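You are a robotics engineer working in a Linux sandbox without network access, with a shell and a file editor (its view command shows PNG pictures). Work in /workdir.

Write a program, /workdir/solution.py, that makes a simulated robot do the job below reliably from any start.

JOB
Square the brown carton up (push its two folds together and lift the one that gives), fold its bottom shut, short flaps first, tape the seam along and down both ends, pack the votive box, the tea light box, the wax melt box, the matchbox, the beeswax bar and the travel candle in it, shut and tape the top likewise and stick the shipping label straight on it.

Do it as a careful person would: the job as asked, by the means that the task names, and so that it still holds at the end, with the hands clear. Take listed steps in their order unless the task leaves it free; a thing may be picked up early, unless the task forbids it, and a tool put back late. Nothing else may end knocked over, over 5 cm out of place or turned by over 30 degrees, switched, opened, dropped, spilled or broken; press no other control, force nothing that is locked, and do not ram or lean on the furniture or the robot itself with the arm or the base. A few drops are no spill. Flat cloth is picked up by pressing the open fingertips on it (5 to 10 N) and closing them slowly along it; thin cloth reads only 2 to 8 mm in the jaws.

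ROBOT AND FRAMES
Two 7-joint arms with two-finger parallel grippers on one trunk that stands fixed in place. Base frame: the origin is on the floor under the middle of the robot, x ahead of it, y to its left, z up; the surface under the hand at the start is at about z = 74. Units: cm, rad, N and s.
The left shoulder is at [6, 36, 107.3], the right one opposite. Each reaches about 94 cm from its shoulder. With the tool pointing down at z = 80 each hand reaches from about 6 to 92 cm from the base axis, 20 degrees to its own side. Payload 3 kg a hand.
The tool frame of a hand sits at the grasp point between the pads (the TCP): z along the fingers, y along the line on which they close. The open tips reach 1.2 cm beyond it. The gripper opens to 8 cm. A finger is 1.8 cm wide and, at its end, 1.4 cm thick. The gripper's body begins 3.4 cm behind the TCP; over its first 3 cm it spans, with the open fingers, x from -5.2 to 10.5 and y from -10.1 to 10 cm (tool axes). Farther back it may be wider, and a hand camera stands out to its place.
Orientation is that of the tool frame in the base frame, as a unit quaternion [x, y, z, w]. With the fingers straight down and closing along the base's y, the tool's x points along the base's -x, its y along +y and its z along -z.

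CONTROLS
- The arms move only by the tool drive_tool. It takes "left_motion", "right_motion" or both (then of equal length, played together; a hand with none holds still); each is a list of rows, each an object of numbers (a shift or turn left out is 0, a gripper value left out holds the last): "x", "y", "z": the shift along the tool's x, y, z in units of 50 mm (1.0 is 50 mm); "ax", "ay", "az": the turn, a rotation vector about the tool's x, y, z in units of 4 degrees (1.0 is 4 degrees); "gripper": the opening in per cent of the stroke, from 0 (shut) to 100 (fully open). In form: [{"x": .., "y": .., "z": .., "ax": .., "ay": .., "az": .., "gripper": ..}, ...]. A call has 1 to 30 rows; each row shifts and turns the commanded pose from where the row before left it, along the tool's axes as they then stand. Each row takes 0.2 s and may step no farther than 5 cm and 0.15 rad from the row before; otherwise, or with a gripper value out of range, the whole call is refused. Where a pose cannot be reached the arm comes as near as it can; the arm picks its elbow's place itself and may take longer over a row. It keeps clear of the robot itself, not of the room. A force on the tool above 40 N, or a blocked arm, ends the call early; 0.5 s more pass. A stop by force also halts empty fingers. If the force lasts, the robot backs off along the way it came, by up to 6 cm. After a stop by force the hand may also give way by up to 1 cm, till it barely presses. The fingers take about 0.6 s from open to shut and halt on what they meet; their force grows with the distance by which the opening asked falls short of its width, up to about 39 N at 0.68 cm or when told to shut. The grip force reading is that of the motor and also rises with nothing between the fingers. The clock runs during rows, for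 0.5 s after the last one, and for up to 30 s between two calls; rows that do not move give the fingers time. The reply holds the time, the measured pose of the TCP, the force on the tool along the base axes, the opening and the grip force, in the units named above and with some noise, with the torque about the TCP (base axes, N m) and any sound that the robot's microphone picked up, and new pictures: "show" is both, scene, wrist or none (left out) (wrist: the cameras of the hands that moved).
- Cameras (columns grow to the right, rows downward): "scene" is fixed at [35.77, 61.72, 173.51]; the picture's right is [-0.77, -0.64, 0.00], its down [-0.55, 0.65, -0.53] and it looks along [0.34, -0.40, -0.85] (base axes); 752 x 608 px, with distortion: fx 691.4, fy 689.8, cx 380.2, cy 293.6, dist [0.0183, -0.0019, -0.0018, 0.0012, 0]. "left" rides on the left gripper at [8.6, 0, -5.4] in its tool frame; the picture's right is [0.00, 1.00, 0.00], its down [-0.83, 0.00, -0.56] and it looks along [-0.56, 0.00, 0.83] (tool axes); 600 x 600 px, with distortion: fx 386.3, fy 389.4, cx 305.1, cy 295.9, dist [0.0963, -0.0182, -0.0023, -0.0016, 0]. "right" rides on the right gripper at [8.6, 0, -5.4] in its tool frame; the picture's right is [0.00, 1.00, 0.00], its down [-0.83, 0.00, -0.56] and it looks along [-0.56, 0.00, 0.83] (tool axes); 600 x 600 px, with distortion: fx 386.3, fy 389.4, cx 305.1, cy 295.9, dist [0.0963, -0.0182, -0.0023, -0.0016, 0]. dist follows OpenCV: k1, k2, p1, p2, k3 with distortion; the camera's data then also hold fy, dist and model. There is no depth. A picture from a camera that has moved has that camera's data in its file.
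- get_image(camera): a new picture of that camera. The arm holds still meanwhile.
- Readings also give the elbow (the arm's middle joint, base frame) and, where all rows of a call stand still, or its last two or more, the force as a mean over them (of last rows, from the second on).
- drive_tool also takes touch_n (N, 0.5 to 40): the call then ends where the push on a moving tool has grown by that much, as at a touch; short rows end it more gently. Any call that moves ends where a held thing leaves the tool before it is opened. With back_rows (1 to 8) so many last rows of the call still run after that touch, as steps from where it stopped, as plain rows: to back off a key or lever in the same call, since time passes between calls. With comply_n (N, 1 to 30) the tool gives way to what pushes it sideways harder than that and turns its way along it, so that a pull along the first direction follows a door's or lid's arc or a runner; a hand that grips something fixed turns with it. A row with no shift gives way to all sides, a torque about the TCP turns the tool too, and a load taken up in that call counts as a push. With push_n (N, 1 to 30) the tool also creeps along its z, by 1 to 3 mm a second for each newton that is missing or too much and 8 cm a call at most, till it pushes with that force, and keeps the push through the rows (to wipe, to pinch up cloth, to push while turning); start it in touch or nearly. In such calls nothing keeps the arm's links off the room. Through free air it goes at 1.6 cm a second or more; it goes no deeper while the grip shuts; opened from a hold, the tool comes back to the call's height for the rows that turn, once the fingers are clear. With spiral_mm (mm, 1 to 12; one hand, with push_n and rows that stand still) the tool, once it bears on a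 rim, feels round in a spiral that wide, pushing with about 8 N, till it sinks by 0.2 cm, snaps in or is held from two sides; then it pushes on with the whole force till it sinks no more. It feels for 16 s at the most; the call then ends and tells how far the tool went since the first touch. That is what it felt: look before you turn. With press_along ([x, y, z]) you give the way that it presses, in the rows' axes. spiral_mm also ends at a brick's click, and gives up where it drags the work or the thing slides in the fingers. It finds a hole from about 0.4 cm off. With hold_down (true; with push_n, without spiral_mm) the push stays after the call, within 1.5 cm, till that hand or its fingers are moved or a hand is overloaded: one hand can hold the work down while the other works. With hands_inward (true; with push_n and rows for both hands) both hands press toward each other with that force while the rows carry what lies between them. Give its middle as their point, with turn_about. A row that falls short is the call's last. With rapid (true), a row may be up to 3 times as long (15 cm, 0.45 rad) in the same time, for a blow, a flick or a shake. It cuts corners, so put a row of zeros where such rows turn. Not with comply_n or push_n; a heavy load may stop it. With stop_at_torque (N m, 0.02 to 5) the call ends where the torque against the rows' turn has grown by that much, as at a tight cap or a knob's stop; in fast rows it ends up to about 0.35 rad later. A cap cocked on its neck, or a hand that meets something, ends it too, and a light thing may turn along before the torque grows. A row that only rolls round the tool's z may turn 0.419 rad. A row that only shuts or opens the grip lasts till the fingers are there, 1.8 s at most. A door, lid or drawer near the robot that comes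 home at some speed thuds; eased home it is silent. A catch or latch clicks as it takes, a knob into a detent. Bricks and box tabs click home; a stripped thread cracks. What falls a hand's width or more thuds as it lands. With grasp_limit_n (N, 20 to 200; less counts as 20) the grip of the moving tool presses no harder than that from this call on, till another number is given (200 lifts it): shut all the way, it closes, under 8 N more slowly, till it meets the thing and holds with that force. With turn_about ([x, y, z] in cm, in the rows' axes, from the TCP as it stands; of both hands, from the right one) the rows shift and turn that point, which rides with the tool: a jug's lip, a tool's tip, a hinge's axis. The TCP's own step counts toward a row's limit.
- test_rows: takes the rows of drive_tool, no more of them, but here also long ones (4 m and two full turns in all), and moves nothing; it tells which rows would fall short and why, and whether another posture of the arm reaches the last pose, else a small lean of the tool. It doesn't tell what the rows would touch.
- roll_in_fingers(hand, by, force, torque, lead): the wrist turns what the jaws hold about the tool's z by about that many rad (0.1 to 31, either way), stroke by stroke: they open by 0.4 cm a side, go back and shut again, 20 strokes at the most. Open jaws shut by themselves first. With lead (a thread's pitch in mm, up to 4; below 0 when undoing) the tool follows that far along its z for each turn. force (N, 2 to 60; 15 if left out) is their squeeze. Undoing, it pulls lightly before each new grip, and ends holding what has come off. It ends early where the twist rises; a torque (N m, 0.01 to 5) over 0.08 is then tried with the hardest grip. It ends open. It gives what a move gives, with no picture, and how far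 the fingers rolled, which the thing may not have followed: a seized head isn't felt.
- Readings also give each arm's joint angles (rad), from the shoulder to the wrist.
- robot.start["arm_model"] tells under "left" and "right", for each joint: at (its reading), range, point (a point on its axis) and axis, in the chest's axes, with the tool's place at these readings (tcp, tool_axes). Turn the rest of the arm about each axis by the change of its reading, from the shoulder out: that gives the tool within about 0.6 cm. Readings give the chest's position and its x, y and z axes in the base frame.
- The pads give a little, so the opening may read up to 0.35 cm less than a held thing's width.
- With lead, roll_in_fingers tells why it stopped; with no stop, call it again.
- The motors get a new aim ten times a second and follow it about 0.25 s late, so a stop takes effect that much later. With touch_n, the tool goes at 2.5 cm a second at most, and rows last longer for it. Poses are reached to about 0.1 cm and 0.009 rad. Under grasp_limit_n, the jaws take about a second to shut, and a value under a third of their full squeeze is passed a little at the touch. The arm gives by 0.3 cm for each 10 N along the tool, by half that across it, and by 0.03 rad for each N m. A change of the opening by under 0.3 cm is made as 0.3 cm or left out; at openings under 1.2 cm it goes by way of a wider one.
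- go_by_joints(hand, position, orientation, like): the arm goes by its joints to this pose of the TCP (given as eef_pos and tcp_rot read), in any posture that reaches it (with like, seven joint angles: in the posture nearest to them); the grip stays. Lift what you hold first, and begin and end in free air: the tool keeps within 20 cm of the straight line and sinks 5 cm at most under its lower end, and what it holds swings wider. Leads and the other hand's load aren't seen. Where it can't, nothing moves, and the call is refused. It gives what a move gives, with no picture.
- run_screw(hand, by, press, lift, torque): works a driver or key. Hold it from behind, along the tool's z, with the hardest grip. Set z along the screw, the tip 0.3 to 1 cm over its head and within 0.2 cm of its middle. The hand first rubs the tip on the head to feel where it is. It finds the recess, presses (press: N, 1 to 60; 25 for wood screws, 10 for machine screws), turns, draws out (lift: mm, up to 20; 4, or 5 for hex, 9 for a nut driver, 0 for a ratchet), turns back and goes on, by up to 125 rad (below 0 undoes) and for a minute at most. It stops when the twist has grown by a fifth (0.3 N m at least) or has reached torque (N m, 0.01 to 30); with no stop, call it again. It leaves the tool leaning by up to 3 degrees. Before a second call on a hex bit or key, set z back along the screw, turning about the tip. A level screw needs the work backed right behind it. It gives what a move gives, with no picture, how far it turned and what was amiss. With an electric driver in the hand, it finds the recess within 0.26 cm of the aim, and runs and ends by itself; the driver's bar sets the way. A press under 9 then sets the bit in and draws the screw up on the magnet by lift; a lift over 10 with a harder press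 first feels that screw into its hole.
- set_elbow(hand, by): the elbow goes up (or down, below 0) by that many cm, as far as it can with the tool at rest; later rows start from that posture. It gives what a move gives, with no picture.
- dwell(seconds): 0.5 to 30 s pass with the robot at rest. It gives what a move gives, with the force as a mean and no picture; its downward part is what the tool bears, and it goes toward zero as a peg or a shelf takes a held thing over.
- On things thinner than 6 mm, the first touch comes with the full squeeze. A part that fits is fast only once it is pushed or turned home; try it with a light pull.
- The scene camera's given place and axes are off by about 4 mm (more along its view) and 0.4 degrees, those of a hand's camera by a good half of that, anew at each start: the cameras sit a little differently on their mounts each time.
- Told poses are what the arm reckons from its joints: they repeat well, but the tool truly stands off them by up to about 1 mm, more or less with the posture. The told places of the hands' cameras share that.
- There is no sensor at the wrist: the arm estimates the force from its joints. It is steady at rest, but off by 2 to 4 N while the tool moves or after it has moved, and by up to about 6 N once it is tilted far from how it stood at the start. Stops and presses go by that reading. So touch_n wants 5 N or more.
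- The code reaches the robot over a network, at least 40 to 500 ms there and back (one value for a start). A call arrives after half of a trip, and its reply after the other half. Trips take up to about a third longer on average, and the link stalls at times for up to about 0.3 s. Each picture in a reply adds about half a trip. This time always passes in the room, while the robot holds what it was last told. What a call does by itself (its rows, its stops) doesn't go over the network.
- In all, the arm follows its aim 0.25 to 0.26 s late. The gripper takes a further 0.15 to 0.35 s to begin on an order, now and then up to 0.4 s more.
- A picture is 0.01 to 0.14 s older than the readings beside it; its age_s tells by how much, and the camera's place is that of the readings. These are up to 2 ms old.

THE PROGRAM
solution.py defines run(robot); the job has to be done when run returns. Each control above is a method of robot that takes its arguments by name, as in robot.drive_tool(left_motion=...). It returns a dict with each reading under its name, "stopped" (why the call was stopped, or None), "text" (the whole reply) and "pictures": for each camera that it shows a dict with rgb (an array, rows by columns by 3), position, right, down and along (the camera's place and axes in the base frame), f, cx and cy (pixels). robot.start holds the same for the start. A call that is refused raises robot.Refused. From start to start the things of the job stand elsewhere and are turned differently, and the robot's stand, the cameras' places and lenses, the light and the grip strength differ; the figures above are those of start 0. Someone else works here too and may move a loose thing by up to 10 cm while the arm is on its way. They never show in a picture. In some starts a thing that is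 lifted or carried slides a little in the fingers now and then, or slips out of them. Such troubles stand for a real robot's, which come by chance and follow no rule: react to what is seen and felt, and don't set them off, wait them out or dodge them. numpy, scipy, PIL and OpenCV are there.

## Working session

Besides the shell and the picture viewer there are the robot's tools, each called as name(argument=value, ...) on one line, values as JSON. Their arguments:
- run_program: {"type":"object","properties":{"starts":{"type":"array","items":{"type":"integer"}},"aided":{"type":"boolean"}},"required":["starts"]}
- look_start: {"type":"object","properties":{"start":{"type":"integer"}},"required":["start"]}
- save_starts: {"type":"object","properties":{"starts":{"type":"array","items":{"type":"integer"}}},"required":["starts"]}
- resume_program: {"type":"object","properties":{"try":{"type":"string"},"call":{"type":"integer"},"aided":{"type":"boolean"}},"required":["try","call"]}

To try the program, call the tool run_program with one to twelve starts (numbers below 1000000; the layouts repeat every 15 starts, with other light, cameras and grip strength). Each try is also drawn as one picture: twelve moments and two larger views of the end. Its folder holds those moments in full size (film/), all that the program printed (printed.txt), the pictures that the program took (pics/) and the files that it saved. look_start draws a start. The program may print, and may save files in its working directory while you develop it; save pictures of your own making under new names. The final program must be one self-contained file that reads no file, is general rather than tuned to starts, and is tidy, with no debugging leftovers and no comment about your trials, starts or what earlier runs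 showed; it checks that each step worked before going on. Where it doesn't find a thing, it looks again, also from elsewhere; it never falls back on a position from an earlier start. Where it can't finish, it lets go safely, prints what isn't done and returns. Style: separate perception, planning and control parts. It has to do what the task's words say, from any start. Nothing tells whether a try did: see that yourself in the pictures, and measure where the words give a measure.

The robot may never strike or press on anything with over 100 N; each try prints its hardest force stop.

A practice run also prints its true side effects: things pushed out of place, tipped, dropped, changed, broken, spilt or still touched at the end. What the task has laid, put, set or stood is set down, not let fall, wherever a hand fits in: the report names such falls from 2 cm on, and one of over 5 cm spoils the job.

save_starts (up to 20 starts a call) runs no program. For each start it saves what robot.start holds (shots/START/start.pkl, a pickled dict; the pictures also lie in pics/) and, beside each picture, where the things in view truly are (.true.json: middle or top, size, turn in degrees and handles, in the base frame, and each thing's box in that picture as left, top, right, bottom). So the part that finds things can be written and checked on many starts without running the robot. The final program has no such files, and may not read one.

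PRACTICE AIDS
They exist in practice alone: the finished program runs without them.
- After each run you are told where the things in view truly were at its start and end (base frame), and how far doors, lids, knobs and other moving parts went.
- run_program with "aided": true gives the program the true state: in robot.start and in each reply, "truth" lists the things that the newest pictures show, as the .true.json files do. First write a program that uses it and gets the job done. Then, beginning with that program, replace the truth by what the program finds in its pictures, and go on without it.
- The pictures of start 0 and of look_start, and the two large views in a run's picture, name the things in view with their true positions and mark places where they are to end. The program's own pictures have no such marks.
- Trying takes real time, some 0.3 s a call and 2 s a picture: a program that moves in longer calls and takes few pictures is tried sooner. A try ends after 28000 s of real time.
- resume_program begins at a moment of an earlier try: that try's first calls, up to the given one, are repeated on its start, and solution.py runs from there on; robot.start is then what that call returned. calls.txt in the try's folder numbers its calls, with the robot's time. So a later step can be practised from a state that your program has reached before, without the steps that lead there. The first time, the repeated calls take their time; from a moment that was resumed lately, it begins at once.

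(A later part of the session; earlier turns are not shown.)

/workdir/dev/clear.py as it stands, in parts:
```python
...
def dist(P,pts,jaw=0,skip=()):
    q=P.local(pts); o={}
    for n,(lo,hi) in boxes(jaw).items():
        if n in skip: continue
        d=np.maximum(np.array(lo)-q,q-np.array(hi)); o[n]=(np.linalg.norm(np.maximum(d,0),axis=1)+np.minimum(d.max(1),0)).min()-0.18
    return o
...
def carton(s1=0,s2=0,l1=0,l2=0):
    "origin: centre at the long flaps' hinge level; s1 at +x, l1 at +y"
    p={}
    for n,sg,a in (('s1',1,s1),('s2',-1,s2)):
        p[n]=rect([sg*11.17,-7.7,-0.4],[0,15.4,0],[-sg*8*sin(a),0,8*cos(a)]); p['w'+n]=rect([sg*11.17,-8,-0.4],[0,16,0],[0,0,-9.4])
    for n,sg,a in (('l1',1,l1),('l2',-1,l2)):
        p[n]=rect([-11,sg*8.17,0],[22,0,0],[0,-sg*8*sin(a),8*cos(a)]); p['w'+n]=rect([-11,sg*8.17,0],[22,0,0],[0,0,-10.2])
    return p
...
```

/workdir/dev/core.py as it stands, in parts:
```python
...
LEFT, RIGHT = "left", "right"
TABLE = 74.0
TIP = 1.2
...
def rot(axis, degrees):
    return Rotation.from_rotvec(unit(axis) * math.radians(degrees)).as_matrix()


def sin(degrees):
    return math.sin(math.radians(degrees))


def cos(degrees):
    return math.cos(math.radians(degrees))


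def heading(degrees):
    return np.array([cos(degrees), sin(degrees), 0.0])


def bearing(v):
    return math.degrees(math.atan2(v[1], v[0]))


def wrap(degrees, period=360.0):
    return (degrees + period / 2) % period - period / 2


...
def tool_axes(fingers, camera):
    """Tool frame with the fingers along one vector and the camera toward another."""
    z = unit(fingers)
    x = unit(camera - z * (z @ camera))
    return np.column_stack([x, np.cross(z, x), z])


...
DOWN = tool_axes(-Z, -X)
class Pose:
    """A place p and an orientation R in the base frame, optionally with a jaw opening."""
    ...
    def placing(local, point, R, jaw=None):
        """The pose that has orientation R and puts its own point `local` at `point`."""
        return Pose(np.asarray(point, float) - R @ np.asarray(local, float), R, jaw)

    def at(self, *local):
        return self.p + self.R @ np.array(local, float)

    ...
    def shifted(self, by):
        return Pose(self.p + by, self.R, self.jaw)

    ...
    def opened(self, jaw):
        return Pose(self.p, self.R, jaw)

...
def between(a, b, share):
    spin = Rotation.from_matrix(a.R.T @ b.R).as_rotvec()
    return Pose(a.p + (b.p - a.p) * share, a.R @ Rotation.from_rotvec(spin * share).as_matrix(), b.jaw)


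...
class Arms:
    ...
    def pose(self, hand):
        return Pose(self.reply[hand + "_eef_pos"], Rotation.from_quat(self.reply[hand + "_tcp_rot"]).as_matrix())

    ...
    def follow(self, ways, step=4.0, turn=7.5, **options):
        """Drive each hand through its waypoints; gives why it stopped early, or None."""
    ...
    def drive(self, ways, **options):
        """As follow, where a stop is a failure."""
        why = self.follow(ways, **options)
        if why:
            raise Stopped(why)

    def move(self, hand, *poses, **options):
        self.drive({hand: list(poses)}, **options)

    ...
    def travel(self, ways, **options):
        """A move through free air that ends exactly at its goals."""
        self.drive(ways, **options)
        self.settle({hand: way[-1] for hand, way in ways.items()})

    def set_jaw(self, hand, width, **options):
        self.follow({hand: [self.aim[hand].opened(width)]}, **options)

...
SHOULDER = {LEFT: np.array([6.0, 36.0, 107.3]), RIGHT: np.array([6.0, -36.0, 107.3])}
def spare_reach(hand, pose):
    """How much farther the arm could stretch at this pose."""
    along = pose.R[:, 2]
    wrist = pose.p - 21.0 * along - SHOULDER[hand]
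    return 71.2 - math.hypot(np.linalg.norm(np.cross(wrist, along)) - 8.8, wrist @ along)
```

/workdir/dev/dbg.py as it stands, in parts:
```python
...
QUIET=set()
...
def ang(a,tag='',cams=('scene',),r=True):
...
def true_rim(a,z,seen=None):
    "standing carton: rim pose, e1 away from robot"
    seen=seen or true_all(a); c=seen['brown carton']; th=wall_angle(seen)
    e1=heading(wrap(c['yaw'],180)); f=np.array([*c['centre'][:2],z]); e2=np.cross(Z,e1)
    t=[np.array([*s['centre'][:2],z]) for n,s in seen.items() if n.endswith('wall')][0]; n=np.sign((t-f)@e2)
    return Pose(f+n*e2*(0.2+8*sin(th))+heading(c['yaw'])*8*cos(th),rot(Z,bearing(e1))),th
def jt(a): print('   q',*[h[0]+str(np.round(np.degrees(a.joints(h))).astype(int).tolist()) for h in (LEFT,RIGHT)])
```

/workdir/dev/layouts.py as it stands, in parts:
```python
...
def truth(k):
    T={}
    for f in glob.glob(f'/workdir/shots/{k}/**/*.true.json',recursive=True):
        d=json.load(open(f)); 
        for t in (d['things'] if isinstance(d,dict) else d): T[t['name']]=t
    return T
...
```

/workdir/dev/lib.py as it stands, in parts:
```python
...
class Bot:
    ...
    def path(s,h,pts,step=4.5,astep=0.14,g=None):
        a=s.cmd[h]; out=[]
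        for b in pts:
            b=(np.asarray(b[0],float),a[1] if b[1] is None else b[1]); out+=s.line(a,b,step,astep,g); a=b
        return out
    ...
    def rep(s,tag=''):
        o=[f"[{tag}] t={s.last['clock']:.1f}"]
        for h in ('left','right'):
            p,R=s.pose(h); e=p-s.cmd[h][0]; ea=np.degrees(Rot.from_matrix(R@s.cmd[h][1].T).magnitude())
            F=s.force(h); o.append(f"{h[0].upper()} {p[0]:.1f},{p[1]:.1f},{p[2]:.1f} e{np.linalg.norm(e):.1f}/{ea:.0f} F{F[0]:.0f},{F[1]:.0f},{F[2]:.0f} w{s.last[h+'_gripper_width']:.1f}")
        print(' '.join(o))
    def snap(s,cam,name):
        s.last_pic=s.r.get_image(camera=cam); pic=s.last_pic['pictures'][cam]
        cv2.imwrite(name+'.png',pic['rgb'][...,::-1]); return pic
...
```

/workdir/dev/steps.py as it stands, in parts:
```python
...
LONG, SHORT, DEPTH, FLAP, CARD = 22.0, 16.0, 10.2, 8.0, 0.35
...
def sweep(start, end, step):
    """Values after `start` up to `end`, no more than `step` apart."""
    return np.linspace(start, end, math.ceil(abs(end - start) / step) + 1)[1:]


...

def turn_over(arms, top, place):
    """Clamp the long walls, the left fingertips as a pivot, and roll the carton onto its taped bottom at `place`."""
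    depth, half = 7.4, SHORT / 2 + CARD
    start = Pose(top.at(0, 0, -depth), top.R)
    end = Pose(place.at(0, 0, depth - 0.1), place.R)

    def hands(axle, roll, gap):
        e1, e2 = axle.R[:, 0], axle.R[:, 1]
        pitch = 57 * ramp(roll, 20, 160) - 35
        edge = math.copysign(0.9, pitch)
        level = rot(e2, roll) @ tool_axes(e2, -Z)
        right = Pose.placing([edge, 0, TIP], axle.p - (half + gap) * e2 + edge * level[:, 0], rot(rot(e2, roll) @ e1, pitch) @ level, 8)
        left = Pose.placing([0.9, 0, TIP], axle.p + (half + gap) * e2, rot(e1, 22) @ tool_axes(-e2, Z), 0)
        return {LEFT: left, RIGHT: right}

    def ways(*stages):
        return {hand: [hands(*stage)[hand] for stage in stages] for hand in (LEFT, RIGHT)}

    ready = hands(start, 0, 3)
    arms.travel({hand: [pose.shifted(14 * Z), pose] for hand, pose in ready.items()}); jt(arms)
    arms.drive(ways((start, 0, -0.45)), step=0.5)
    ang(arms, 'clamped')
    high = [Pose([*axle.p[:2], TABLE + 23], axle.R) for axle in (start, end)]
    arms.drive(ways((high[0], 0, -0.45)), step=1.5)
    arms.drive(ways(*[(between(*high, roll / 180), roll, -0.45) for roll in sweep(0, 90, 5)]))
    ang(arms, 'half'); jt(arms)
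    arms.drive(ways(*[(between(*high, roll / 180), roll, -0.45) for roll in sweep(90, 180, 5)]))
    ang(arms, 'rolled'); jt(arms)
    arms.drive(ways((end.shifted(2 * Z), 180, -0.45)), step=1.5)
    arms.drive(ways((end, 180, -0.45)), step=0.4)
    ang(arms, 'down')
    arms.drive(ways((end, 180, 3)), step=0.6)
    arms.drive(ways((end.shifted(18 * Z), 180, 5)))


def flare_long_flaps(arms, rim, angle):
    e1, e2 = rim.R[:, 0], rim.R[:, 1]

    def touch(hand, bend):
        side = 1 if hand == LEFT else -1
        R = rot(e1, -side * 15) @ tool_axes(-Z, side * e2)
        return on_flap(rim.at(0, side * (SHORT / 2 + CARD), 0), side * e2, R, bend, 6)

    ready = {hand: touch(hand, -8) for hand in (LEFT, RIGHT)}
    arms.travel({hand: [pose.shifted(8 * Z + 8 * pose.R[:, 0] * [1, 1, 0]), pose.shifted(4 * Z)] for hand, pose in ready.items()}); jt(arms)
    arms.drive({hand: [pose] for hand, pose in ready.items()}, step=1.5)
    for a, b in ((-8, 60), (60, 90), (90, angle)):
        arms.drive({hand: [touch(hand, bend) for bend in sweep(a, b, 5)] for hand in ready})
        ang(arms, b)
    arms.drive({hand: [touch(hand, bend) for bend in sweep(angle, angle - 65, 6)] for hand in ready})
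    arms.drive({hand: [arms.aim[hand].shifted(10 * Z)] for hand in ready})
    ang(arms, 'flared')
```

View /workdir/dev/m.png

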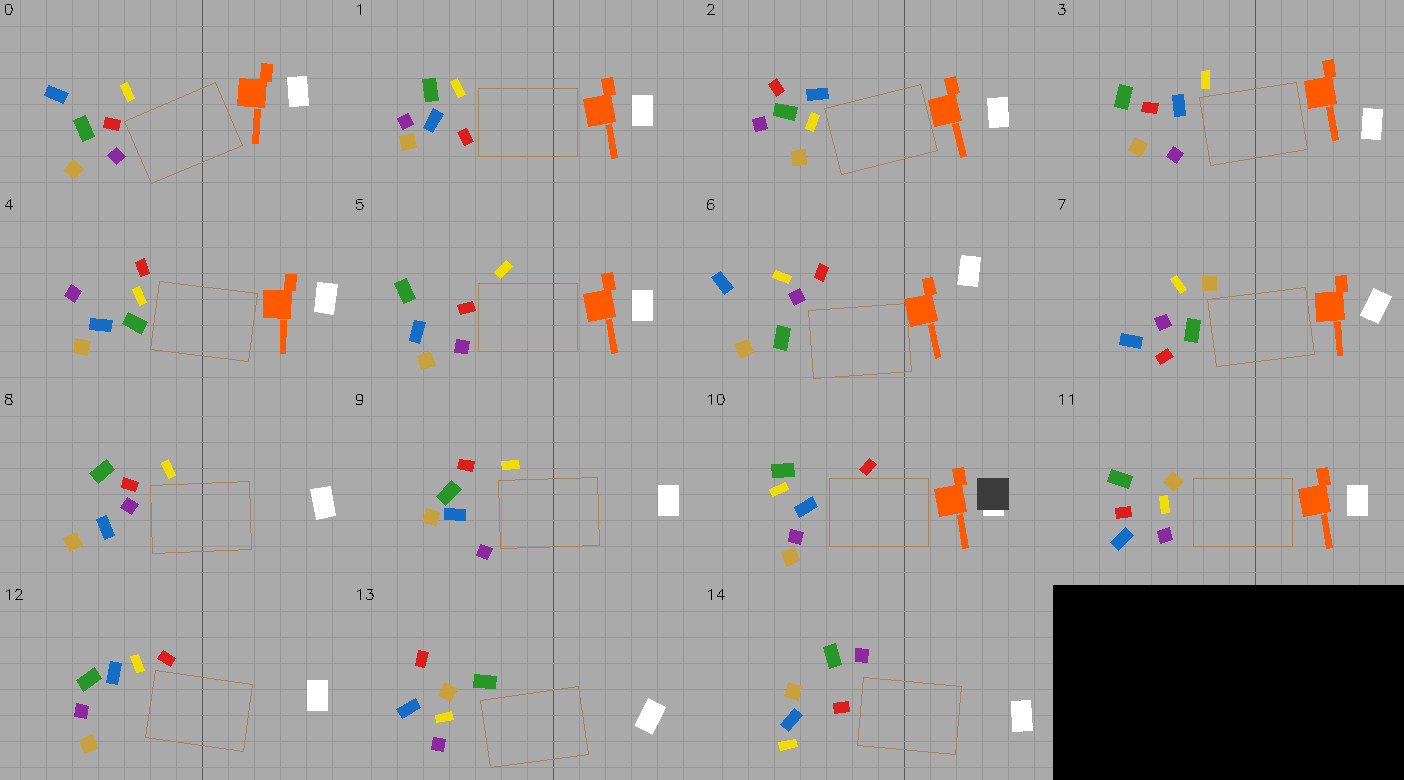

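```bash
cd /workdir; python3 - <<'E'
s=open('dev/steps.py').read()
a=s.index('def turn_over'); b=s.index('def flare_long')
s=s[:a]+'''def turn_over(arms, top, place):
    """Clamp the long walls and roll the carton onto its taped bottom at `place`.

    Fingertips hold only when they lie nearly flat on the wall; a hand that is pitched down more merely backs it.
    """
    depth, half, squeeze = 8.4, SHORT / 2 + CARD, -0.6
    start, end = Pose(top.at(0, 0, -depth), top.R), Pose(place.at(0, 0, depth - 0.1), place.R)

    def hands(axle, roll, left_pitch, right_pitch, gap=squeeze):
        e1, e2 = axle.R[:, 0], axle.R[:, 1]
        left, right = tool_axes(-e2, Z), rot(e2, roll) @ tool_axes(e2, -Z)
        upper = 0.9 * Z
        return {hand: Pose.placing(upper @ R + [0, 0, TIP], axle.p + side * (half + gap) * e2 + upper, rot(e1, side * pitch) @ R, jaw)
                for hand, R, side, pitch, jaw in ((LEFT, left, 1, left_pitch, 0), (RIGHT, right, -1, right_pitch, 8))}

    def ways(*stages):
        return {hand: [hands(*stage)[hand] for stage in stages] for hand in (LEFT, RIGHT)}

    arms.travel({hand: [pose.shifted(14 * Z), pose] for hand, pose in hands(start, 0, 8, 42, 3).items()}); jt(arms)
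    arms.drive(ways((start, 0, 8, 42)), step=0.5)
    ang(arms, 'clamped')
    up, over = (Pose([*axle.p[:2], TABLE + 23], axle.R) for axle in (start, end))
    arms.drive(ways((up, 0, 8, 42)), step=1.5)
    ang(arms, 'up')
    arms.drive(ways(*[(up, 0, 8, p) for p in sweep(42, 0, 4)], *[(up, 0, p, 0) for p in sweep(8, 25, 4)]))
    ang(arms, 'handed')
    arms.drive(ways(*[(between(up, over, roll / 180), roll, 25, 0) for roll in sweep(0, 180, 5)], (over, 180, 25, 4), (over, 180, 25, 9)))
    ang(arms, 'rolled'); jt(arms)
    arms.drive(ways((end.shifted(2 * Z), 180, 25, 9)), step=1.5)
    ang(arms, 'low')
    arms.drive(ways((end, 180, 25, 9)), step=0.4)
    ang(arms, 'down')
    arms.drive(ways((end, 180, 25, 9, 3)), step=0.6)
    arms.drive(ways((end.shifted(18 * Z), 180, 25, 25, 6)))


'''+s[b:]
open('dev/steps.py','w').write(s)
E
cat > solution.py <<'E'
import sys
sys.path.insert(0,'/workdir/dev')
from steps import *
@guarded
def run(arms):
    QUIET.add('bottom')
    top=Pose([63.1,7.1,92.4],rot(Z,-12)); e1,e2=top.R[:,0],top.R[:,1]
    place=Pose([63,9,74],rot(Z,0))
    turn_over(arms,top,place)
    rim,th=true_rim(arms,84.4); print(rim.p,bearing(rim.R[:,0]))
    arms.move(LEFT,Pose(arms.aim[LEFT].p+8*Y+8*Z,tool_axes(-Z,-Y)),Pose([60,30,108],tool_axes(-Z,-X)),Pose([60,30,108],tool_axes(-Z,Y)))
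    arms.move(RIGHT,Pose(arms.aim[RIGHT].p-8*Y+8*Z,tool_axes(-Z,Y)),Pose([60,-12,108],tool_axes(-Z,-X)),Pose([60,-12,108],tool_axes(-Z,-Y)))
    flare_long_flaps(arms,rim,115)
E
```

```text
(no output)
```

resume_program(try="045_start1", call=124, aided=true)

```text
start 1: the program ran to its end; ended at 369 s after 33 calls; force stops 0; side effects: none; picture: runs/049_start1/film.png
truly, at the start (base frame, cm): brown carton middle [73.0, 18.0, 74.2], turned -90.0 degrees; votive box middle [73.2, 57.1, 76.1], turned 25.0 degrees; brown carton inside top [68.5, 18.0, 82.3], turned -90.0 degrees; tea light box middle [73.5, 46.4, 75.7], turned -29.0 degrees; wax melt box middle [85.4, 47.4, 75.4], turned -173.0 degrees; matchbox middle [67.3, 34.0, 74.9], turned -155.0 degrees; beeswax bar middle [86.1, 36.8, 75.1], turned -153.0 degrees; travel candle middle [65.2, 56.2, 75.8], turned 12.0 degrees; shipping label middle [77.5, -34.0, 81.5], turned -90.0 degrees; red tape gun middle [73.9, -19.1, 76.9], turned 10.0 degrees; brown carton right bottom flap middle [64.3, -1.0, 74.5], turned to -0.0 degrees (shut 90.0, open 0.0); brown carton right wall middle [73.0, -1.0, 74.5], turned to 2.0 degrees (shut 90.0, open 0.0); brown carton back bottom flap middle [63.9, 2.0, 75.1], turned to 0.0 degrees (shut 90.0, open 0.0); brown carton back wall middle [73.0, 2.0, 75.1], turned to 178.0 degrees (shut 90.0, open 0.0); brown carton right top flap middle [81.7, -1.0, 74.5], turned to -0.0 degrees (shut 90.0, open 0.0); brown carton back top flap middle [82.1, 2.0, 75.1], turned to 0.0 degrees (shut 90.0, open 0.0)
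truly, at the end (base frame, cm): brown carton middle [63.1, 16.9, 79.2], turned 0.0 degrees; votive box middle [73.2, 57.1, 76.1], turned 25.0 degrees; brown carton inside top [63.1, 8.7, 74.8], turned 0.0 degrees; wax melt box middle [85.4, 47.4, 75.4], turned -173.0 degrees; matchbox middle [67.3, 34.0, 74.9], turned -155.0 degrees; beeswax bar middle [86.1, 36.8, 75.1], turned -153.0 degrees; shipping label middle [77.5, -34.0, 81.5], turned -90.0 degrees; brown carton front top flap middle [63.1, 20.3, 86.5], turned to -57.3 degrees (shut 90.0, open 0.0); brown carton back top flap middle [63.3, -2.9, 86.5], turned to -58.0 degrees (shut 90.0, open 0.0); brown carton right top flap middle [74.3, 8.7, 88.0], turned to 1.2 degrees (shut 90.0, open 0.0); brown carton left top flap middle [52.0, 8.7, 88.0], turned to -0.0 degrees (shut 90.0, open 0.0); brown carton back wall middle [63.3, 0.5, 79.2], turned to 91.1 degrees (shut 90.0, open 0.0); brown carton right wall middle [74.4, 8.7, 79.2], turned to 88.9 degrees (shut 90.0, open 0.0); brown carton left wall middle [52.0, 8.7, 79.2], turned to 88.9 degrees (shut 90.0, open 0.0); brown carton back bottom flap middle [63.4, 4.6, 74.2], turned to 90.1 degrees (shut 90.0, open 0.0); brown carton front bottom flap middle [63.1, 12.8, 74.2], turned to 90.2 degrees (shut 90.0, open 0.0)
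truly, parts that move: brown carton right bottom flap turns from 90 (shut) to 0 (open) degrees: -0 at the start, -0 to 90 on the way, 89.9 at the end; brown carton right wall turns from 90 (shut) to 0 (open) degrees: 2 at the start, 2 to 89 on the way, 88.9 at the end; brown carton back bottom flap turns from 90 (shut) to 0 (open) degrees: 0 at the start, 0 to 90.2 on the way, 90.1 at the end; brown carton back wall turns from 90 (shut) to 0 (open) degrees: 178 at the start, 91 to 178 on the way, 91.1 at the end; brown carton right top flap turns from 90 (shut) to 0 (open) degrees: -0 at the start, -0 to 1.2 on the way, 1.2 at the end; brown carton back top flap turns from 90 (shut) to 0 (open) degrees: 0 at the start, -109.5 to 0.5 on the way, -58 at the end; brown carton front bottom flap turns from 90 (shut) to 0 (open) degrees: 90.3 at the start, 90.2 to 90.3 on the way, 90.2 at the end; brown carton front top flap turns from 90 (shut) to 0 (open) degrees: 1.4 at the start, -108.2 to 1.4 on the way, -57.3 at the end
   q l[-33, 59, 36, 95, 47, 74, 43] r[-2, 32, 29, 118, 80, 25, -132]
[clamped] L 65.2,16.6,84.2 e0.7/0 F1,14,-1 w0.0 R 61.3,-2.6,85.0 e0.7/0 F-2,-13,-0 w8.0 
    C[64.9, 15.1, 87.1] y168 t90 lw=89 rw=89
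[up] L 65.3,16.6,97.0 e0.7/0 F2,14,-2 w0.0 R 61.3,-2.6,97.9 e0.6/1 F-2,-12,-2 w8.0 
    C[65.0, 15.0, 100.0] y168 t92 lw=89 rw=89
[handed] L 65.3,16.7,97.5 e0.6/0 F3,13,-1 w0.0 R 61.3,-2.4,96.8 e0.7/0 F-3,-13,-2 w8.0 
    C[65.0, 15.0, 99.3] y168 t90 lw=89 rw=89
[rolled] L 63.2,18.8,97.6 e0.6/0 F-2,11,1 w0.0 R 63.2,-0.8,97.1 e0.8/1 F0,-12,-4 w8.0 
    C[63.3, 16.9, 93.5] y0 t87 lw=89 rw=89
   q l[-38, 26, 43, 118, 60, 58, 51] r[-12, 34, 33, 111, 86, 58, 40]
[low] L 63.1,18.8,84.9 e0.6/0 F-0,11,2 w0.0 R 63.2,-0.8,84.5 e0.8/0 F-1,-13,-2 w8.0 
    C[63.3, 16.9, 80.8] y0 t87 lw=89 rw=89
[down] L 63.1,18.7,82.9 e0.5/0 F1,12,3 w0.0 R 63.2,-0.9,82.4 e0.8/0 F-0,-12,-1 w8.0 
    C[63.3, 16.9, 79.2] y0 t89 lw=89 rw=89
[63.25357954  8.8014743  84.4       ] 0.0
   q l[-21, 21, 40, 117, 1, 43, -75] r[5, 31, 30, 101, -3, 44, -57]
[60] L 63.3,22.1,89.7 e0.3/0 F-1,-3,4 w0.0 R 63.3,-4.5,89.6 e0.2/0 F-1,2,5 w0.0 
    C[63.2, 16.9, 79.2] y0 t90 batf=-56 ftf=-56 lw=89 rw=89
[90] L 63.3,23.4,86.4 e0.2/0 F0,-3,5 w0.0 R 63.3,-5.8,86.4 e0.3/0 F1,1,5 w0.0 
    C[63.1, 16.9, 79.2] y0 t90 batf=-86 ftf=-86 lw=89 rw=89
[115] L 63.3,23.2,83.8 e0.3/0 F-3,-1,6 w0.0 R 63.4,-5.5,83.7 e0.3/0 F-0,0,7 w0.0 
    C[63.2, 16.9, 79.2] y0 t90 batf=-110 ftf=-108 lw=89 rw=89
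[flared] L 63.4,21.4,100.2 e0.2/0 F0,-1,1 w0.0 R 63.3,-3.8,100.2 e0.1/0 F2,0,-1 w0.0 
    C[63.1, 16.9, 79.2] y0 t90 batf=-58 ftf=-57 lw=89 rw=89
```

```bash
cd /workdir
cat > dev/t.py <<'E'
import sys; sys.path.insert(0,'/workdir/dev')
from clear import *
# s = +e2 is the camera side
items=[('tea',-3.6,74.4,8.2,4.2,3.4),('votive',3.5,74.4,4.8,4.8,4.2),('candle',-3.9,77.8,2,5.5,3.7),('wax',3.3,78.6,8.5,5,2.8),('match',-3.7,81.5,5.8,3.8,1.8),('bees',3.3,81.4,6.6,3,2.2)]
for fc,fb in ((30,30),(45,30),(45,45),(58,30),(58,58),(75,45)):
    P=carton(0,0,-fc,-fb); pts=np.vstack([P[k] for k in('l1','l2','wl1','wl2')]); pts=pts[np.abs(pts[:,0])<5]+[0,0,84.2]
    out=[]
    for n,s,b,L,W,H in items:
        best=None
        for tau in range(-10,41,5):
            for o in np.arange(-max(0,L/2-1.5),max(0,L/2-1.5)+.01,0.25) if L>3 else [0]:
                z=b+max(H-0.6,1.2*cos(tau)+0.9*abs(sin(tau))+0.3)+0.3
                pose=Pose([0,s+o,z],rot(X,tau)@tool_axes(-Z,Y))
                c=min(min(dist(pose.shifted(k*Z),pts,W+1).values()) for k in (0,2,4,8))
                sc=min(c,0.9)-0.004*abs(tau)-0.02*abs(o)
                if best is None or sc>best[0]: best=(sc,c,tau,o)
        out.append(f'{n} {best[1]:.1f} t{best[2]} o{best[3]:.1f}')
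    print(fc,fb,' | '.join(out))
E
python3 dev/t.py
```

```text
30 30 tea -0.2 t0 o0.7 | votive 0.9 t35 o-0.1 | candle 0.3 t-5 o0.0 | wax 0.9 t25 o-0.8 | match 1.1 t0 o0.1 | bees 1.0 t20 o-0.5
45 30 tea -0.2 t0 o0.7 | votive 0.9 t30 o0.1 | candle 0.3 t-5 o0.0 | wax 1.0 t20 o0.0 | match 1.1 t0 o0.1 | bees 1.0 t10 o-0.8
45 45 tea -0.2 t0 o0.7 | votive 0.9 t30 o0.1 | candle 0.8 t-5 o0.0 | wax 1.0 t20 o0.0 | match 1.9 t0 o0.1 | bees 1.0 t10 o-0.8
58 30 tea -0.2 t0 o0.7 | votive 1.0 t25 o0.1 | candle 0.3 t-5 o0.0 | wax 1.4 t15 o0.0 | match 1.1 t0 o0.1 | bees 1.2 t5 o-0.0
58 58 tea -0.2 t0 o0.7 | votive 1.0 t25 o0.1 | candle 1.1 t-5 o0.0 | wax 1.4 t15 o0.0 | match 2.5 t0 o0.1 | bees 1.2 t5 o-0.0
75 45 tea -0.0 t10 o2.2 | votive 1.1 t20 o0.1 | candle 0.8 t-5 o0.0 | wax 1.2 t5 o0.0 | match 1.9 t0 o0.1 | bees 2.3 t0 o-0.0
```

```bash
cd /workdir; cat dev/kin.py; cat > dev/t.py <<'E'
import sys; sys.path.insert(0,'/workdir/dev')
from layouts import *
from core import *
for k in range(15):
    T=truth(k); o=[]
    for n in ('votive box','tea light box','wax melt box','matchbox','beeswax bar','travel candle'):
        t=T[n]; c=np.array(t['centre']); d=c-SHOULDER[LEFT]; D=np.hypot(*d[:2])
        if D>77:
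            a=next((a for a in range(0,70,5) if spare_reach(LEFT,Pose(c+0.5*Z,tool_axes(sin(a)*heading(bearing(d))-cos(a)*Z,Z+0.01*X)))>1),99)
            o.append(f"{n[:4]} {D:.0f} a{a} r{wrap(t['yaw']-bearing(d),180):.0f}")
    print(k,' | '.join(o))
print({n:T[n]['size'] for n in ('votive box','tea light box','wax melt box','matchbox','beeswax bar','travel candle')})
E
python3 dev/t.py
```

```text
import numpy as np, math
from scipy.spatial.transform import Rotation as Rot
def _exp(w,a):
    x,y,z=w; c,s=math.cos(a),math.sin(a); C=1-c
    return np.array([[c+x*x*C,x*y*C-z*s,x*z*C+y*s],[y*x*C+z*s,c+y*y*C,y*z*C-x*s],[z*x*C-y*s,z*y*C+x*s,c+z*z*C]])
def logR(R):
    v=np.array([R[2,1]-R[1,2],R[0,2]-R[2,0],R[1,0]-R[0,1]])/2; s=np.linalg.norm(v); c=(np.trace(R)-1)/2
    if c<-0.9: return Rot.from_matrix(R).as_rotvec()
    return v if s<1e-9 else v/s*math.atan2(s,c)
class Arm:
    def __init__(s,start,h):
        m=start['arm_model'][h]; o=np.array(start['chest position'])
        s.q0=np.array(m['at']); s.lo,s.hi=np.array(m['range']).T
        s.P=np.array(m['point'])+o; s.A=np.array(m['axis']); s.A/=np.linalg.norm(s.A,axis=1)[:,None]
        s.tcp=np.array(m['tcp'])+o; s.R0=Rot.from_matrix(np.array(m['tool_axes']).T).as_matrix()
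    def fk(s,q):
        R=np.eye(3); t=np.zeros(3); P=np.zeros((7,3)); A=np.zeros((7,3))
        for i in range(7):
            P[i]=R@s.P[i]+t; A[i]=R@s.A[i]
            E=_exp(s.A[i],q[i]-s.q0[i]); t=t+R@(s.P[i]-E@s.P[i]); R=R@E
        return R@s.tcp+t,R@s.R0,P,A
    def ik(s,p,R,q,margin=0.05,it=60,center=0.0):
        q=np.clip(np.array(q,float),s.lo+margin,s.hi-margin)
        for k in range(it):
            x,X,P,A=s.fk(q); e=np.r_[(p-x)/30,logR(R@X.T)]
            if np.linalg.norm(e)<5e-4 and (center==0 or k>it//2): break
            J=np.vstack([np.cross(A,x-P).T/30,A.T]); free=np.ones(7,bool)
            for _ in range(3):
                Jf=J*free; G=Jf.T@np.linalg.inv(Jf@Jf.T+1e-3*np.eye(6)); d=G@e
                if center and k<it//2:
                    u=(q-(s.lo+s.hi)/2)/((s.hi-s.lo)/2); d+=(np.eye(7)-G@Jf)@(-center*u**5*free)
                bad=((q+d>s.hi-margin)&(d>0)|(q+d<s.lo+margin)&(d<0))&free&((q>s.hi-margin-1e-6)|(q<s.lo+margin+1e-6))
                if not bad.any(): break
                free&=~bad
            n=np.abs(d).max(); q=np.clip(q+d*min(1,0.3/max(n,1e-9)),s.lo+margin,s.hi-margin)
        x,X,P,A=s.fk(q)
        return q,np.linalg.norm(p-x),np.degrees(np.linalg.norm(logR(R@X.T)))
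    def margin(s,q): return np.minimum(q-s.lo,s.hi-q)
def track(arm,poses,q,center=0.02):
    from core import between,turn_between
    out=[]
    for a,b in zip(poses,poses[1:]):
        n=int(max(np.linalg.norm(a.p-b.p)/2,turn_between(a.R,b.R)/4))+1; m=99; err=0
        for k in range(n):
            P=between(a,b,(k+1)/n); q,e,an=arm.ik(P.p,P.R,q,it=12,center=center); mm=np.degrees(arm.margin(q)); err=max(err,e)
            if mm.min()<m: m=mm.min(); j=mm.argmin()+1
        out.append(f'{np.degrees(q).round().astype(int).tolist()} m{m:.0f}@{j} e{err:.1f}')
    return out
0 tea  80 a10 r52 | bees 79 a5 r29
1 wax  80 a10 r-1 | bees 80 a10 r26
2 tea  78 a0 r-83 | matc 81 a15 r26
3 wax  78 a0 r-23 | bees 85 a25 r12
4 voti 77 a0 r46 | matc 87 a40 r27
5 wax  80 a10 r9 | bees 87 a40 r-34
6 tea  87 a40 r15 | matc 84 a25 r-18 | bees 83 a20 r61
7 bees 80 a5 r40 | trav 82 a15 r11
8 wax  83 a15 r-51 | matc 78 a0 r79 | bees 87 a35 r41
9 matc 85 a30 r82 | bees 87 a45 r-73
10 wax  84 a20 r85 | matc 87 a45 r-27
11 wax  81 a10 r61 | trav 79 a5 r-39
12 tea  80 a10 r-10 | wax  78 a0 r-61 | matc 89 a99 r71 | bees 85 a25 r28
13 wax  77 a0 r-87 | matc 87 a40 r-22
14 voti 89 a99 r-80 | wax  87 a40 r22
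{'votive box': [4.8, 4.8, 4.2], 'tea light box': [8.2, 4.2, 3.4], 'wax melt box': [8.5, 5.0, 2.8], 'matchbox': [5.8, 3.8, 1.8], 'beeswax bar': [6.6, 3.0, 2.2], 'travel candle': [5.5, 5.5, 3.7]}
```

```bash
cd /workdir
cat >> dev/core.py <<'E'


def lean(R):
    """Split a tool frame into the swing of its fingers from straight down (a rotation vector) and the camera's heading."""
    axis = np.cross(-Z, R[:, 2])
    swing = axis * math.atan2(np.linalg.norm(axis), -R[2, 2]) / max(np.linalg.norm(axis), 1e-9)
    return swing, bearing(Rotation.from_rotvec(-swing).apply(R[:, 0]))


def wrist_roll(hand, pose):
    """About how far the last joint stands from the middle of its range, in degrees; it ends at 164."""
    middle = 135 if hand == LEFT else -135
    return wrap(lean(pose.R)[1] - bearing(pose.p - SHOULDER[hand]) - middle)


def swing_over(hand, start, goal):
    """Waypoints from one pose to another that turn the hand the way its last joint allows."""
    (swing0, camera0), (swing1, camera1) = lean(start.R), lean(goal.R)
    turn = (wrist_roll(hand, goal) + bearing(goal.p - SHOULDER[hand])
            - wrist_roll(hand, start) - bearing(start.p - SHOULDER[hand]))
    count = int(max(abs(turn), math.degrees(np.linalg.norm(swing1 - swing0))) / 22.4) + 1
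    shares = np.arange(1, count + 1) / count
    return [Pose(start.p + (goal.p - start.p) * s,
                 Rotation.from_rotvec(swing0 + (swing1 - swing0) * s).as_matrix() @ tool_axes(-Z, heading(camera0 + turn * s)),
                 goal.jaw) for s in shares]
E
cat >> dev/steps.py <<'E'


GOODS = {"tea light box": (8.2, 4.2, 3.4), "votive box": (4.8, 4.8, 4.2), "travel candle": (5.5, 5.5, 3.7),
         "wax melt box": (8.5, 5.0, 2.8), "matchbox": (5.8, 3.8, 1.8), "beeswax bar": (6.6, 3.0, 2.2)}
SLOTS = {"votive box": (3.5, 0.0, 30), "tea light box": (-3.4, 0.0, 30), "travel candle": (-3.8, 3.4, 20),
         "wax melt box": (3.2, 4.2, 20), "matchbox": (-3.7, 7.1, 10), "beeswax bar": (3.3, 7.0, 10)}


def grip_on(name, tilt, offset=0.0):
    """The hand in the frame of a good (origin under its middle, x along it), leaning back from the camera at +x."""
    height = max(GOODS[name][2] - 0.7, TIP * cos(tilt) + 0.9 * sin(tilt) + 0.25)
    return Pose([offset, 0, height], rot(Y, -tilt) @ tool_axes(-Z, X))


def pack(arms, name, good, floor):
    side, level, tilt = SLOTS[name]
    grip, width = grip_on(name, tilt), GOODS[name][1]
    turns = range(0, 360, 30 if "candle" in name else 90 if "votive" in name else 180)
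    picks = [good * Pose([0, 0, 0], rot(Z, t)) * grip for t in turns]
    pick = max(picks, key=lambda p: min(spare_reach(LEFT, p), 4) - max(0, abs(wrist_roll(LEFT, p)) - 120))
    print(name, 'reach %.1f roll %.0f' % (spare_reach(LEFT, pick), wrist_roll(LEFT, pick)))
    above = Pose([*pick.p[:2], 100], pick.R, min(8, width + 2.4))
    arms.travel({LEFT: swing_over(LEFT, arms.aim[LEFT], above) + [pick.shifted(5 * Z)]})
    arms.move(LEFT, pick, step=1.5)
    arms.set_jaw(LEFT, 0, grasp_limit_n=20)
    arms.move(LEFT, pick.shifted(4 * Z), step=1.5)
    place = floor * Pose([0, side, level + 0.15], rot(Z, math.copysign(90, side))) * grip
    above = above.opened(None)
    arms.travel({LEFT: [above] + swing_over(LEFT, above, Pose([*place.p[:2], 100], place.R))})
    snap(arms, 'left', name[:3])
    arms.move(LEFT, place.shifted(1.5 * Z), step=1.5)
    print('  ', arms.follow({LEFT: [place]}, step=0.4, touch_n=10) or '', end=''); rep(arms, 'set')
    arms.set_jaw(LEFT, width + 1.5)
    arms.move(LEFT, place.shifted(3 * Z), step=1)
    arms.move(LEFT, Pose([*place.p[:2], 100], place.R), step=2.5)
E
cat > solution.py <<'E'
import sys
sys.path.insert(0,'/workdir/dev')
from steps import *
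from layouts import truth
from lib import look_pose
@guarded
def run(arms):
    QUIET.add('bottom')
    floor=Pose([63.2,8.75,74.4],rot(Z,0)); T=truth(1)
    arms.move(RIGHT,*swing_over(RIGHT,arms.aim[RIGHT],Pose([52,-22,106],tool_axes(-Z,heading(-120)))))
    for name in SLOTS:
        t=T[name]; pack(arms,name,Pose([*t['centre'][:2],74],rot(Z,t['yaw'])),floor)
    arms.move(LEFT,*swing_over(LEFT,arms.aim[LEFT],Pose([66,9,104],DOWN))); snap(arms,'left','all'); ang(arms,'end',('left',))
E
tail -2 runs/049_start1/calls.txt
```

```text
156 367.9 s drive_tool
157 368.3 s get_image
```

resume_program(try="049_start1", call=157, aided=true)

```text
start 1: the program ran to its end; ended at 466 s after 42 calls; force stops 1, the hardest at 40 N; side effects: travel candle was let fall 4 cm into its place; picture: runs/050_start1/film.png
truly, at the start (base frame, cm): brown carton middle [73.0, 18.0, 74.2], turned -90.0 degrees; votive box middle [73.2, 57.1, 76.1], turned 25.0 degrees; brown carton inside top [68.5, 18.0, 82.3], turned -90.0 degrees; tea light box middle [73.5, 46.4, 75.7], turned -29.0 degrees; wax melt box middle [85.4, 47.4, 75.4], turned -173.0 degrees; matchbox middle [67.3, 34.0, 74.9], turned -155.0 degrees; beeswax bar middle [86.1, 36.8, 75.1], turned -153.0 degrees; travel candle middle [65.2, 56.2, 75.8], turned 12.0 degrees; shipping label middle [77.5, -34.0, 81.5], turned -90.0 degrees; red tape gun middle [73.9, -19.1, 76.9], turned 10.0 degrees; brown carton right bottom flap middle [64.3, -1.0, 74.5], turned to -0.0 degrees (shut 90.0, open 0.0); brown carton right wall middle [73.0, -1.0, 74.5], turned to 2.0 degrees (shut 90.0, open 0.0); brown carton back bottom flap middle [63.9, 2.0, 75.1], turned to 0.0 degrees (shut 90.0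, open 0.0); brown carton back wall middle [73.0, 2.0, 75.1], turned to 178.0 degrees (shut 90.0, open 0.0); brown carton right top flap middle [81.7, -1.0, 74.5], turned to -0.0 degrees (shut 90.0, open 0.0); brown carton back top flap middle [82.1, 2.0, 75.1], turned to 0.0 degrees (shut 90.0, open 0.0)
truly, at the end (base frame, cm): brown carton middle [62.5, 17.1, 79.2], turned 1.0 degrees; votive box middle [62.6, 12.4, 76.5], turned 1.0 degrees; tea light box middle [74.4, 51.4, 75.7], turned -31.0 degrees; wax melt box middle [85.4, 47.4, 75.4], turned -173.0 degrees; beeswax bar middle [86.1, 36.8, 75.1], turned -153.0 degrees; travel candle middle [63.4, 4.5, 76.2], turned -115.0 degrees; shipping label middle [77.5, -34.0, 81.5], turned -90.0 degrees; brown carton front top flap middle [62.5, 20.5, 86.5], turned to -57.2 degrees (shut 90.0, open 0.0); brown carton back top flap middle [63.1, -2.7, 86.5], turned to -57.8 degrees (shut 90.0, open 0.0); brown carton right top flap middle [74.0, 9.1, 88.0], turned to 0.3 degrees (shut 90.0, open 0.0); brown carton right wall middle [74.0, 9.0, 79.2], turned to 88.9 degrees (shut 90.0, open 0.0); brown carton left top flap middle [51.5, 8.7, 88.0], turned to -1.4 degrees (shut 90.0, open 0.0); brown carton back wall middle [63.0, 0.7, 79.2], turned to 91.1 degrees (shut 90.0, open 0.0); red tape gun middle [73.9, -19.1, 76.9], turned 10.0 degrees; brown carton right bottom flap middle [69.9, 8.9, 74.6], turned to 89.9 degrees (shut 90.0, open 0.0); brown carton front bottom flap middle [62.6, 13.0, 74.2], turned to 90.1 degrees (shut 90.0, open 0.0)
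truly, parts that move: brown carton right bottom flap turns from 90 (shut) to 0 (open) degrees: -0 at the start, -0 to 90 on the way, 89.9 at the end; brown carton right wall turns from 90 (shut) to 0 (open) degrees: 2 at the start, 2 to 89 on the way, 88.9 at the end; brown carton back bottom flap turns from 90 (shut) to 0 (open) degrees: 0 at the start, 0 to 90.2 on the way, 90.1 at the end; brown carton back wall turns from 90 (shut) to 0 (open) degrees: 178 at the start, 91 to 178 on the way, 91.1 at the end; brown carton right top flap turns from 90 (shut) to 0 (open) degrees: -0 at the start, -0 to 1.2 on the way, 0.3 at the end; brown carton back top flap turns from 90 (shut) to 0 (open) degrees: 0 at the start, -109.5 to 0.5 on the way, -57.8 at the end; brown carton front bottom flap turns from 90 (shut) to 0 (open) degrees: 90.3 at the start, 90.1 to 90.3 on the way, 90.1 at the end; brown carton front top flap turns from 90 (shut) to 0 (open) degrees: 1.4 at the start, -108.2 to 1.4 on the way, -57.2 at the end
votive box reach 6.5 roll -37
   [set] L 63.2,12.2,78.2 e0.2/0 F0,2,2 w4.7 R 52.0,-22.0,106.0 e0.1/0 F0,-1,1 w0.0 
tea light box reach 1.8 roll 7
   [set] L 63.3,5.2,77.3 e0.2/0 F-1,2,3 w4.8 R 52.0,-21.9,106.0 e0.1/0 F0,-0,1 w0.0 ['the left wrist leant on something, up to 15 N']
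travel candle reach 21.8 roll -112
   [set] L 63.2,5.0,81.1 e0.1/0 F-0,-1,1 w5.4 R 52.0,-21.9,106.0 e0.1/0 F-1,0,1 w0.0 
wax melt box reach -8.4 roll 44
FAILED left hand out of reach, approached as far as the arm can: row 9 (row 9: the arm is stretched; short by 0.3 cm and 0.0 rad) ['run:12', 'pack:323', 'travel:213']
[fail] L 79.5,36.6,100.0 e0.0/0 F-1,1,2 w7.4 R 52.0,-21.9,106.0 e0.1/0 F-1,0,2 w0.0 
    C[62.5, 17.1, 79.2] y1 t90 batf=-58 ftf=-57 rw=89
```

```bash
cd /workdir
python3 - <<'E'
s=open('dev/steps.py').read()
s=s[:s.index('GOODS = {')]+'''TEA, VOTIVE, CANDLE, WAX, MATCHES, BEESWAX = ("tea light box", "votive box", "travel candle", "wax melt box",
                                              "matchbox", "beeswax bar")
SIZE = {TEA: (8.2, 4.2, 3.4), VOTIVE: (4.8, 4.8, 4.2), CANDLE: (5.5, 5.5, 3.7),
        WAX: (8.5, 5.0, 2.8), MATCHES: (5.8, 3.8, 1.8), BEESWAX: (6.6, 3.0, 2.2)}
# Place across the carton, height over its floor, lean of the hand, and how far off the good's middle it grips.
SLOTS = {TEA: (-0.8, 0.0, 25, 2.0), VOTIVE: (3.7, 0.0, 28, 0.0), CANDLE: (-4.2, 3.4, -5, 0.0),
         WAX: (3.2, 4.2, 18, 0.0), MATCHES: (-4.0, 7.1, 0, 0.0), BEESWAX: (3.3, 7.0, 10, 0.0)}


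def hand_gap(pose, jaw, points):
    """The least distance from the hand's parts to any of the points."""
    half = jaw / 2
    parts = np.array([[-2.9, 0, -11, 2.9, 10.2, -3.4], [-5.2, 0, -8.2, -2.5, 1.5, -4.5], [7.6, 0, -8.4, 11.1, 1.4, -5.1],
                      [-0.9, half, -2.4, 0.9, half + 1.4, TIP], [-1.05, half, -3.4, 1.05, half + 2.6, -1.6]])
    local = pose.local(points)
    local[:, 1] = np.abs(local[:, 1])
    beyond = np.maximum(parts[:, None, :3] - local, local - parts[:, None, 3:])
    return float((np.linalg.norm(np.maximum(beyond, 0), axis=2) + np.minimum(beyond.max(axis=2), 0)).min())


def good_points(name, good):
    length, width, height = SIZE[name]
    grid = np.array([[x, y, z] for x in np.linspace(-0.5, 0.5, 9) for y in np.linspace(-0.5, 0.5, 6) for z in (0.6, 1)])
    if name == CANDLE:
        grid[:, :2] /= np.maximum(1, 2 * np.hypot(grid[:, 0], grid[:, 1]))[:, None]
    return good.p + (grid * [length, width, height]) @ good.R.T


def grip_on(name, tilt, offset=0.0, turn=0.0):
    """The hand in the frame of a good (origin under its middle, x along it), leaning back from its camera."""
    length, width, height = SIZE[name]
    skew = wrap(turn, 90)
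    span = width if name == CANDLE or abs(wrap(turn, 180)) < 45 else length
    if name != CANDLE:
        span = span / cos(skew) + 1.8 * abs(sin(skew)) / cos(skew)
    level = max(height - 0.7, TIP * cos(tilt) + 0.9 * abs(sin(tilt)) + 0.25)
    return Pose([*(offset * heading(turn - skew))[:2], level], rot(Z, turn) @ rot(Y, -tilt) @ tool_axes(-Z, X), span + 2.0)


def square_turns(name):
    return range(0, 360, {CANDLE: 15, VOTIVE: 90}.get(name, 180))


def judge_grip(pose, obstacles):
    """Above zero where the left hand can take this grip; the larger, the more room it has."""
    jaw = min(pose.jaw, 8)
    room = min(hand_gap(pose.shifted(-back * pose.R[:, 2]), jaw, obstacles) for back in (0, 2.5))
    return min(room - 0.3, spare_reach(LEFT, pose) - 0.6, (150 - abs(wrist_roll(LEFT, pose))) / 20, 3 * (8.8 - pose.jaw), 1.0)


def packing_grip(name, good, obstacles):
    """The turn from which the good can be taken just as it is to be set in the carton, or None."""
    tilt, offset = SLOTS[name][2:]

    def merit(turn):
        pose = good * grip_on(name, tilt, offset, turn)
        return judge_grip(pose, obstacles), -abs(wrist_roll(LEFT, pose) + 30)

    best = max(square_turns(name), key=merit)
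    return grip_on(name, tilt, offset, best) if merit(best)[0] > 0 else None


def fetching_grip(name, good, obstacles):
    """The most natural grip that reaches the good at all."""
    choices = []
    for square in range(0, 360, 15 if name == CANDLE else 90):
        depth = SIZE[name][0 if square % 180 == 0 else 1]
        for skew in (0,) if name == CANDLE else (0, -12, 12, -24, 24, -34, 34):
            for tilt in range(0, 56, 5):
                for offset in (0,) if name == CANDLE else (0, 1.1 - depth / 2):
                    grip = grip_on(name, tilt, offset, square + skew)
                    pose = good * grip
                    if spare_reach(LEFT, pose) > -0.5 and grip.jaw < 9:
                        merit = judge_grip(pose, obstacles)
                        choices.append((min(merit, 0) * 8 + merit - tilt / 60 - abs(skew) / 20 - abs(offset) / 6, merit, grip))
    return max(choices, key=lambda choice: choice[0])[1:] if choices else (-9, None)
'''
open('dev/steps.py','w').write(s)
E
cat > dev/t.py <<'E'
import sys,time; sys.path.insert(0,'/workdir/dev')
from layouts import truth
from steps import *
for k in range(15):
    T=truth(k); o=[]; G={n:Pose([*T[n]['centre'][:2],74],rot(Z,T[n]['yaw'])) for n in SLOTS}; t0=time.time()
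    for n in SLOTS:
        g=G.pop(n); obs=np.vstack([good_points(m,p) for m,p in G.items()]+[[[0,0,0]]])
        grip=packing_grip(n,g,obs)
        if grip is None:
            m,grip=fetching_grip(n,g,obs)
            if grip is None: o.append(n[:4]+' NONE'); continue
            sw,cam=lean(grip.R); o.append(f'{n[:4]} m{m:.1f} t{np.degrees(np.linalg.norm(sw)):.0f} turn{cam:.0f} o{np.hypot(*grip.p[:2]):.1f}')
    print(k,' | '.join(o),'%.1fs'%(time.time()-t0))
E
python3 dev/t.py
```

```text
0  0.0s
1  0.0s
2 matc m1.0 t15 turn180 o0.0 0.1s
3 wax  m0.5 t0 turn180 o0.0 | bees m1.0 t30 turn180 o0.0 0.1s
4 matc m0.5 t50 turn0 o0.0 0.1s
5 bees m0.2 t40 turn24 o0.0 0.1s
6 tea  m1.0 t50 turn0 o0.0 | matc m0.4 t25 turn-168 o0.0 | bees m1.0 t35 turn-12 o0.0 0.2s
7 trav m1.0 t15 turn180 o0.0 0.1s
8 wax  m-0.5 t15 turn168 o3.1 | bees m1.0 t50 turn180 o2.2 0.1s
9 wax  m1.0 t0 turn180 o0.0 | matc m0.4 t25 turn-90 o0.0 | bees m0.6 t45 turn-90 o0.4 0.2s
10 wax  m-0.4 t45 turn156 o0.0 | matc m0.0 t40 turn12 o0.0 0.1s
11 wax  m1.0 t30 turn0 o0.0 0.1s
12 wax  m0.7 t0 turn0 o0.0 | matc m-0.2 t40 turn102 o0.8 | bees m1.0 t30 turn0 o0.0 0.2s
13 matc m0.3 t35 turn-168 o0.0 0.1s
14 voti m0.7 t50 turn90 o1.3 | wax  m1.0 t30 turn180 o3.1 0.1s
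```

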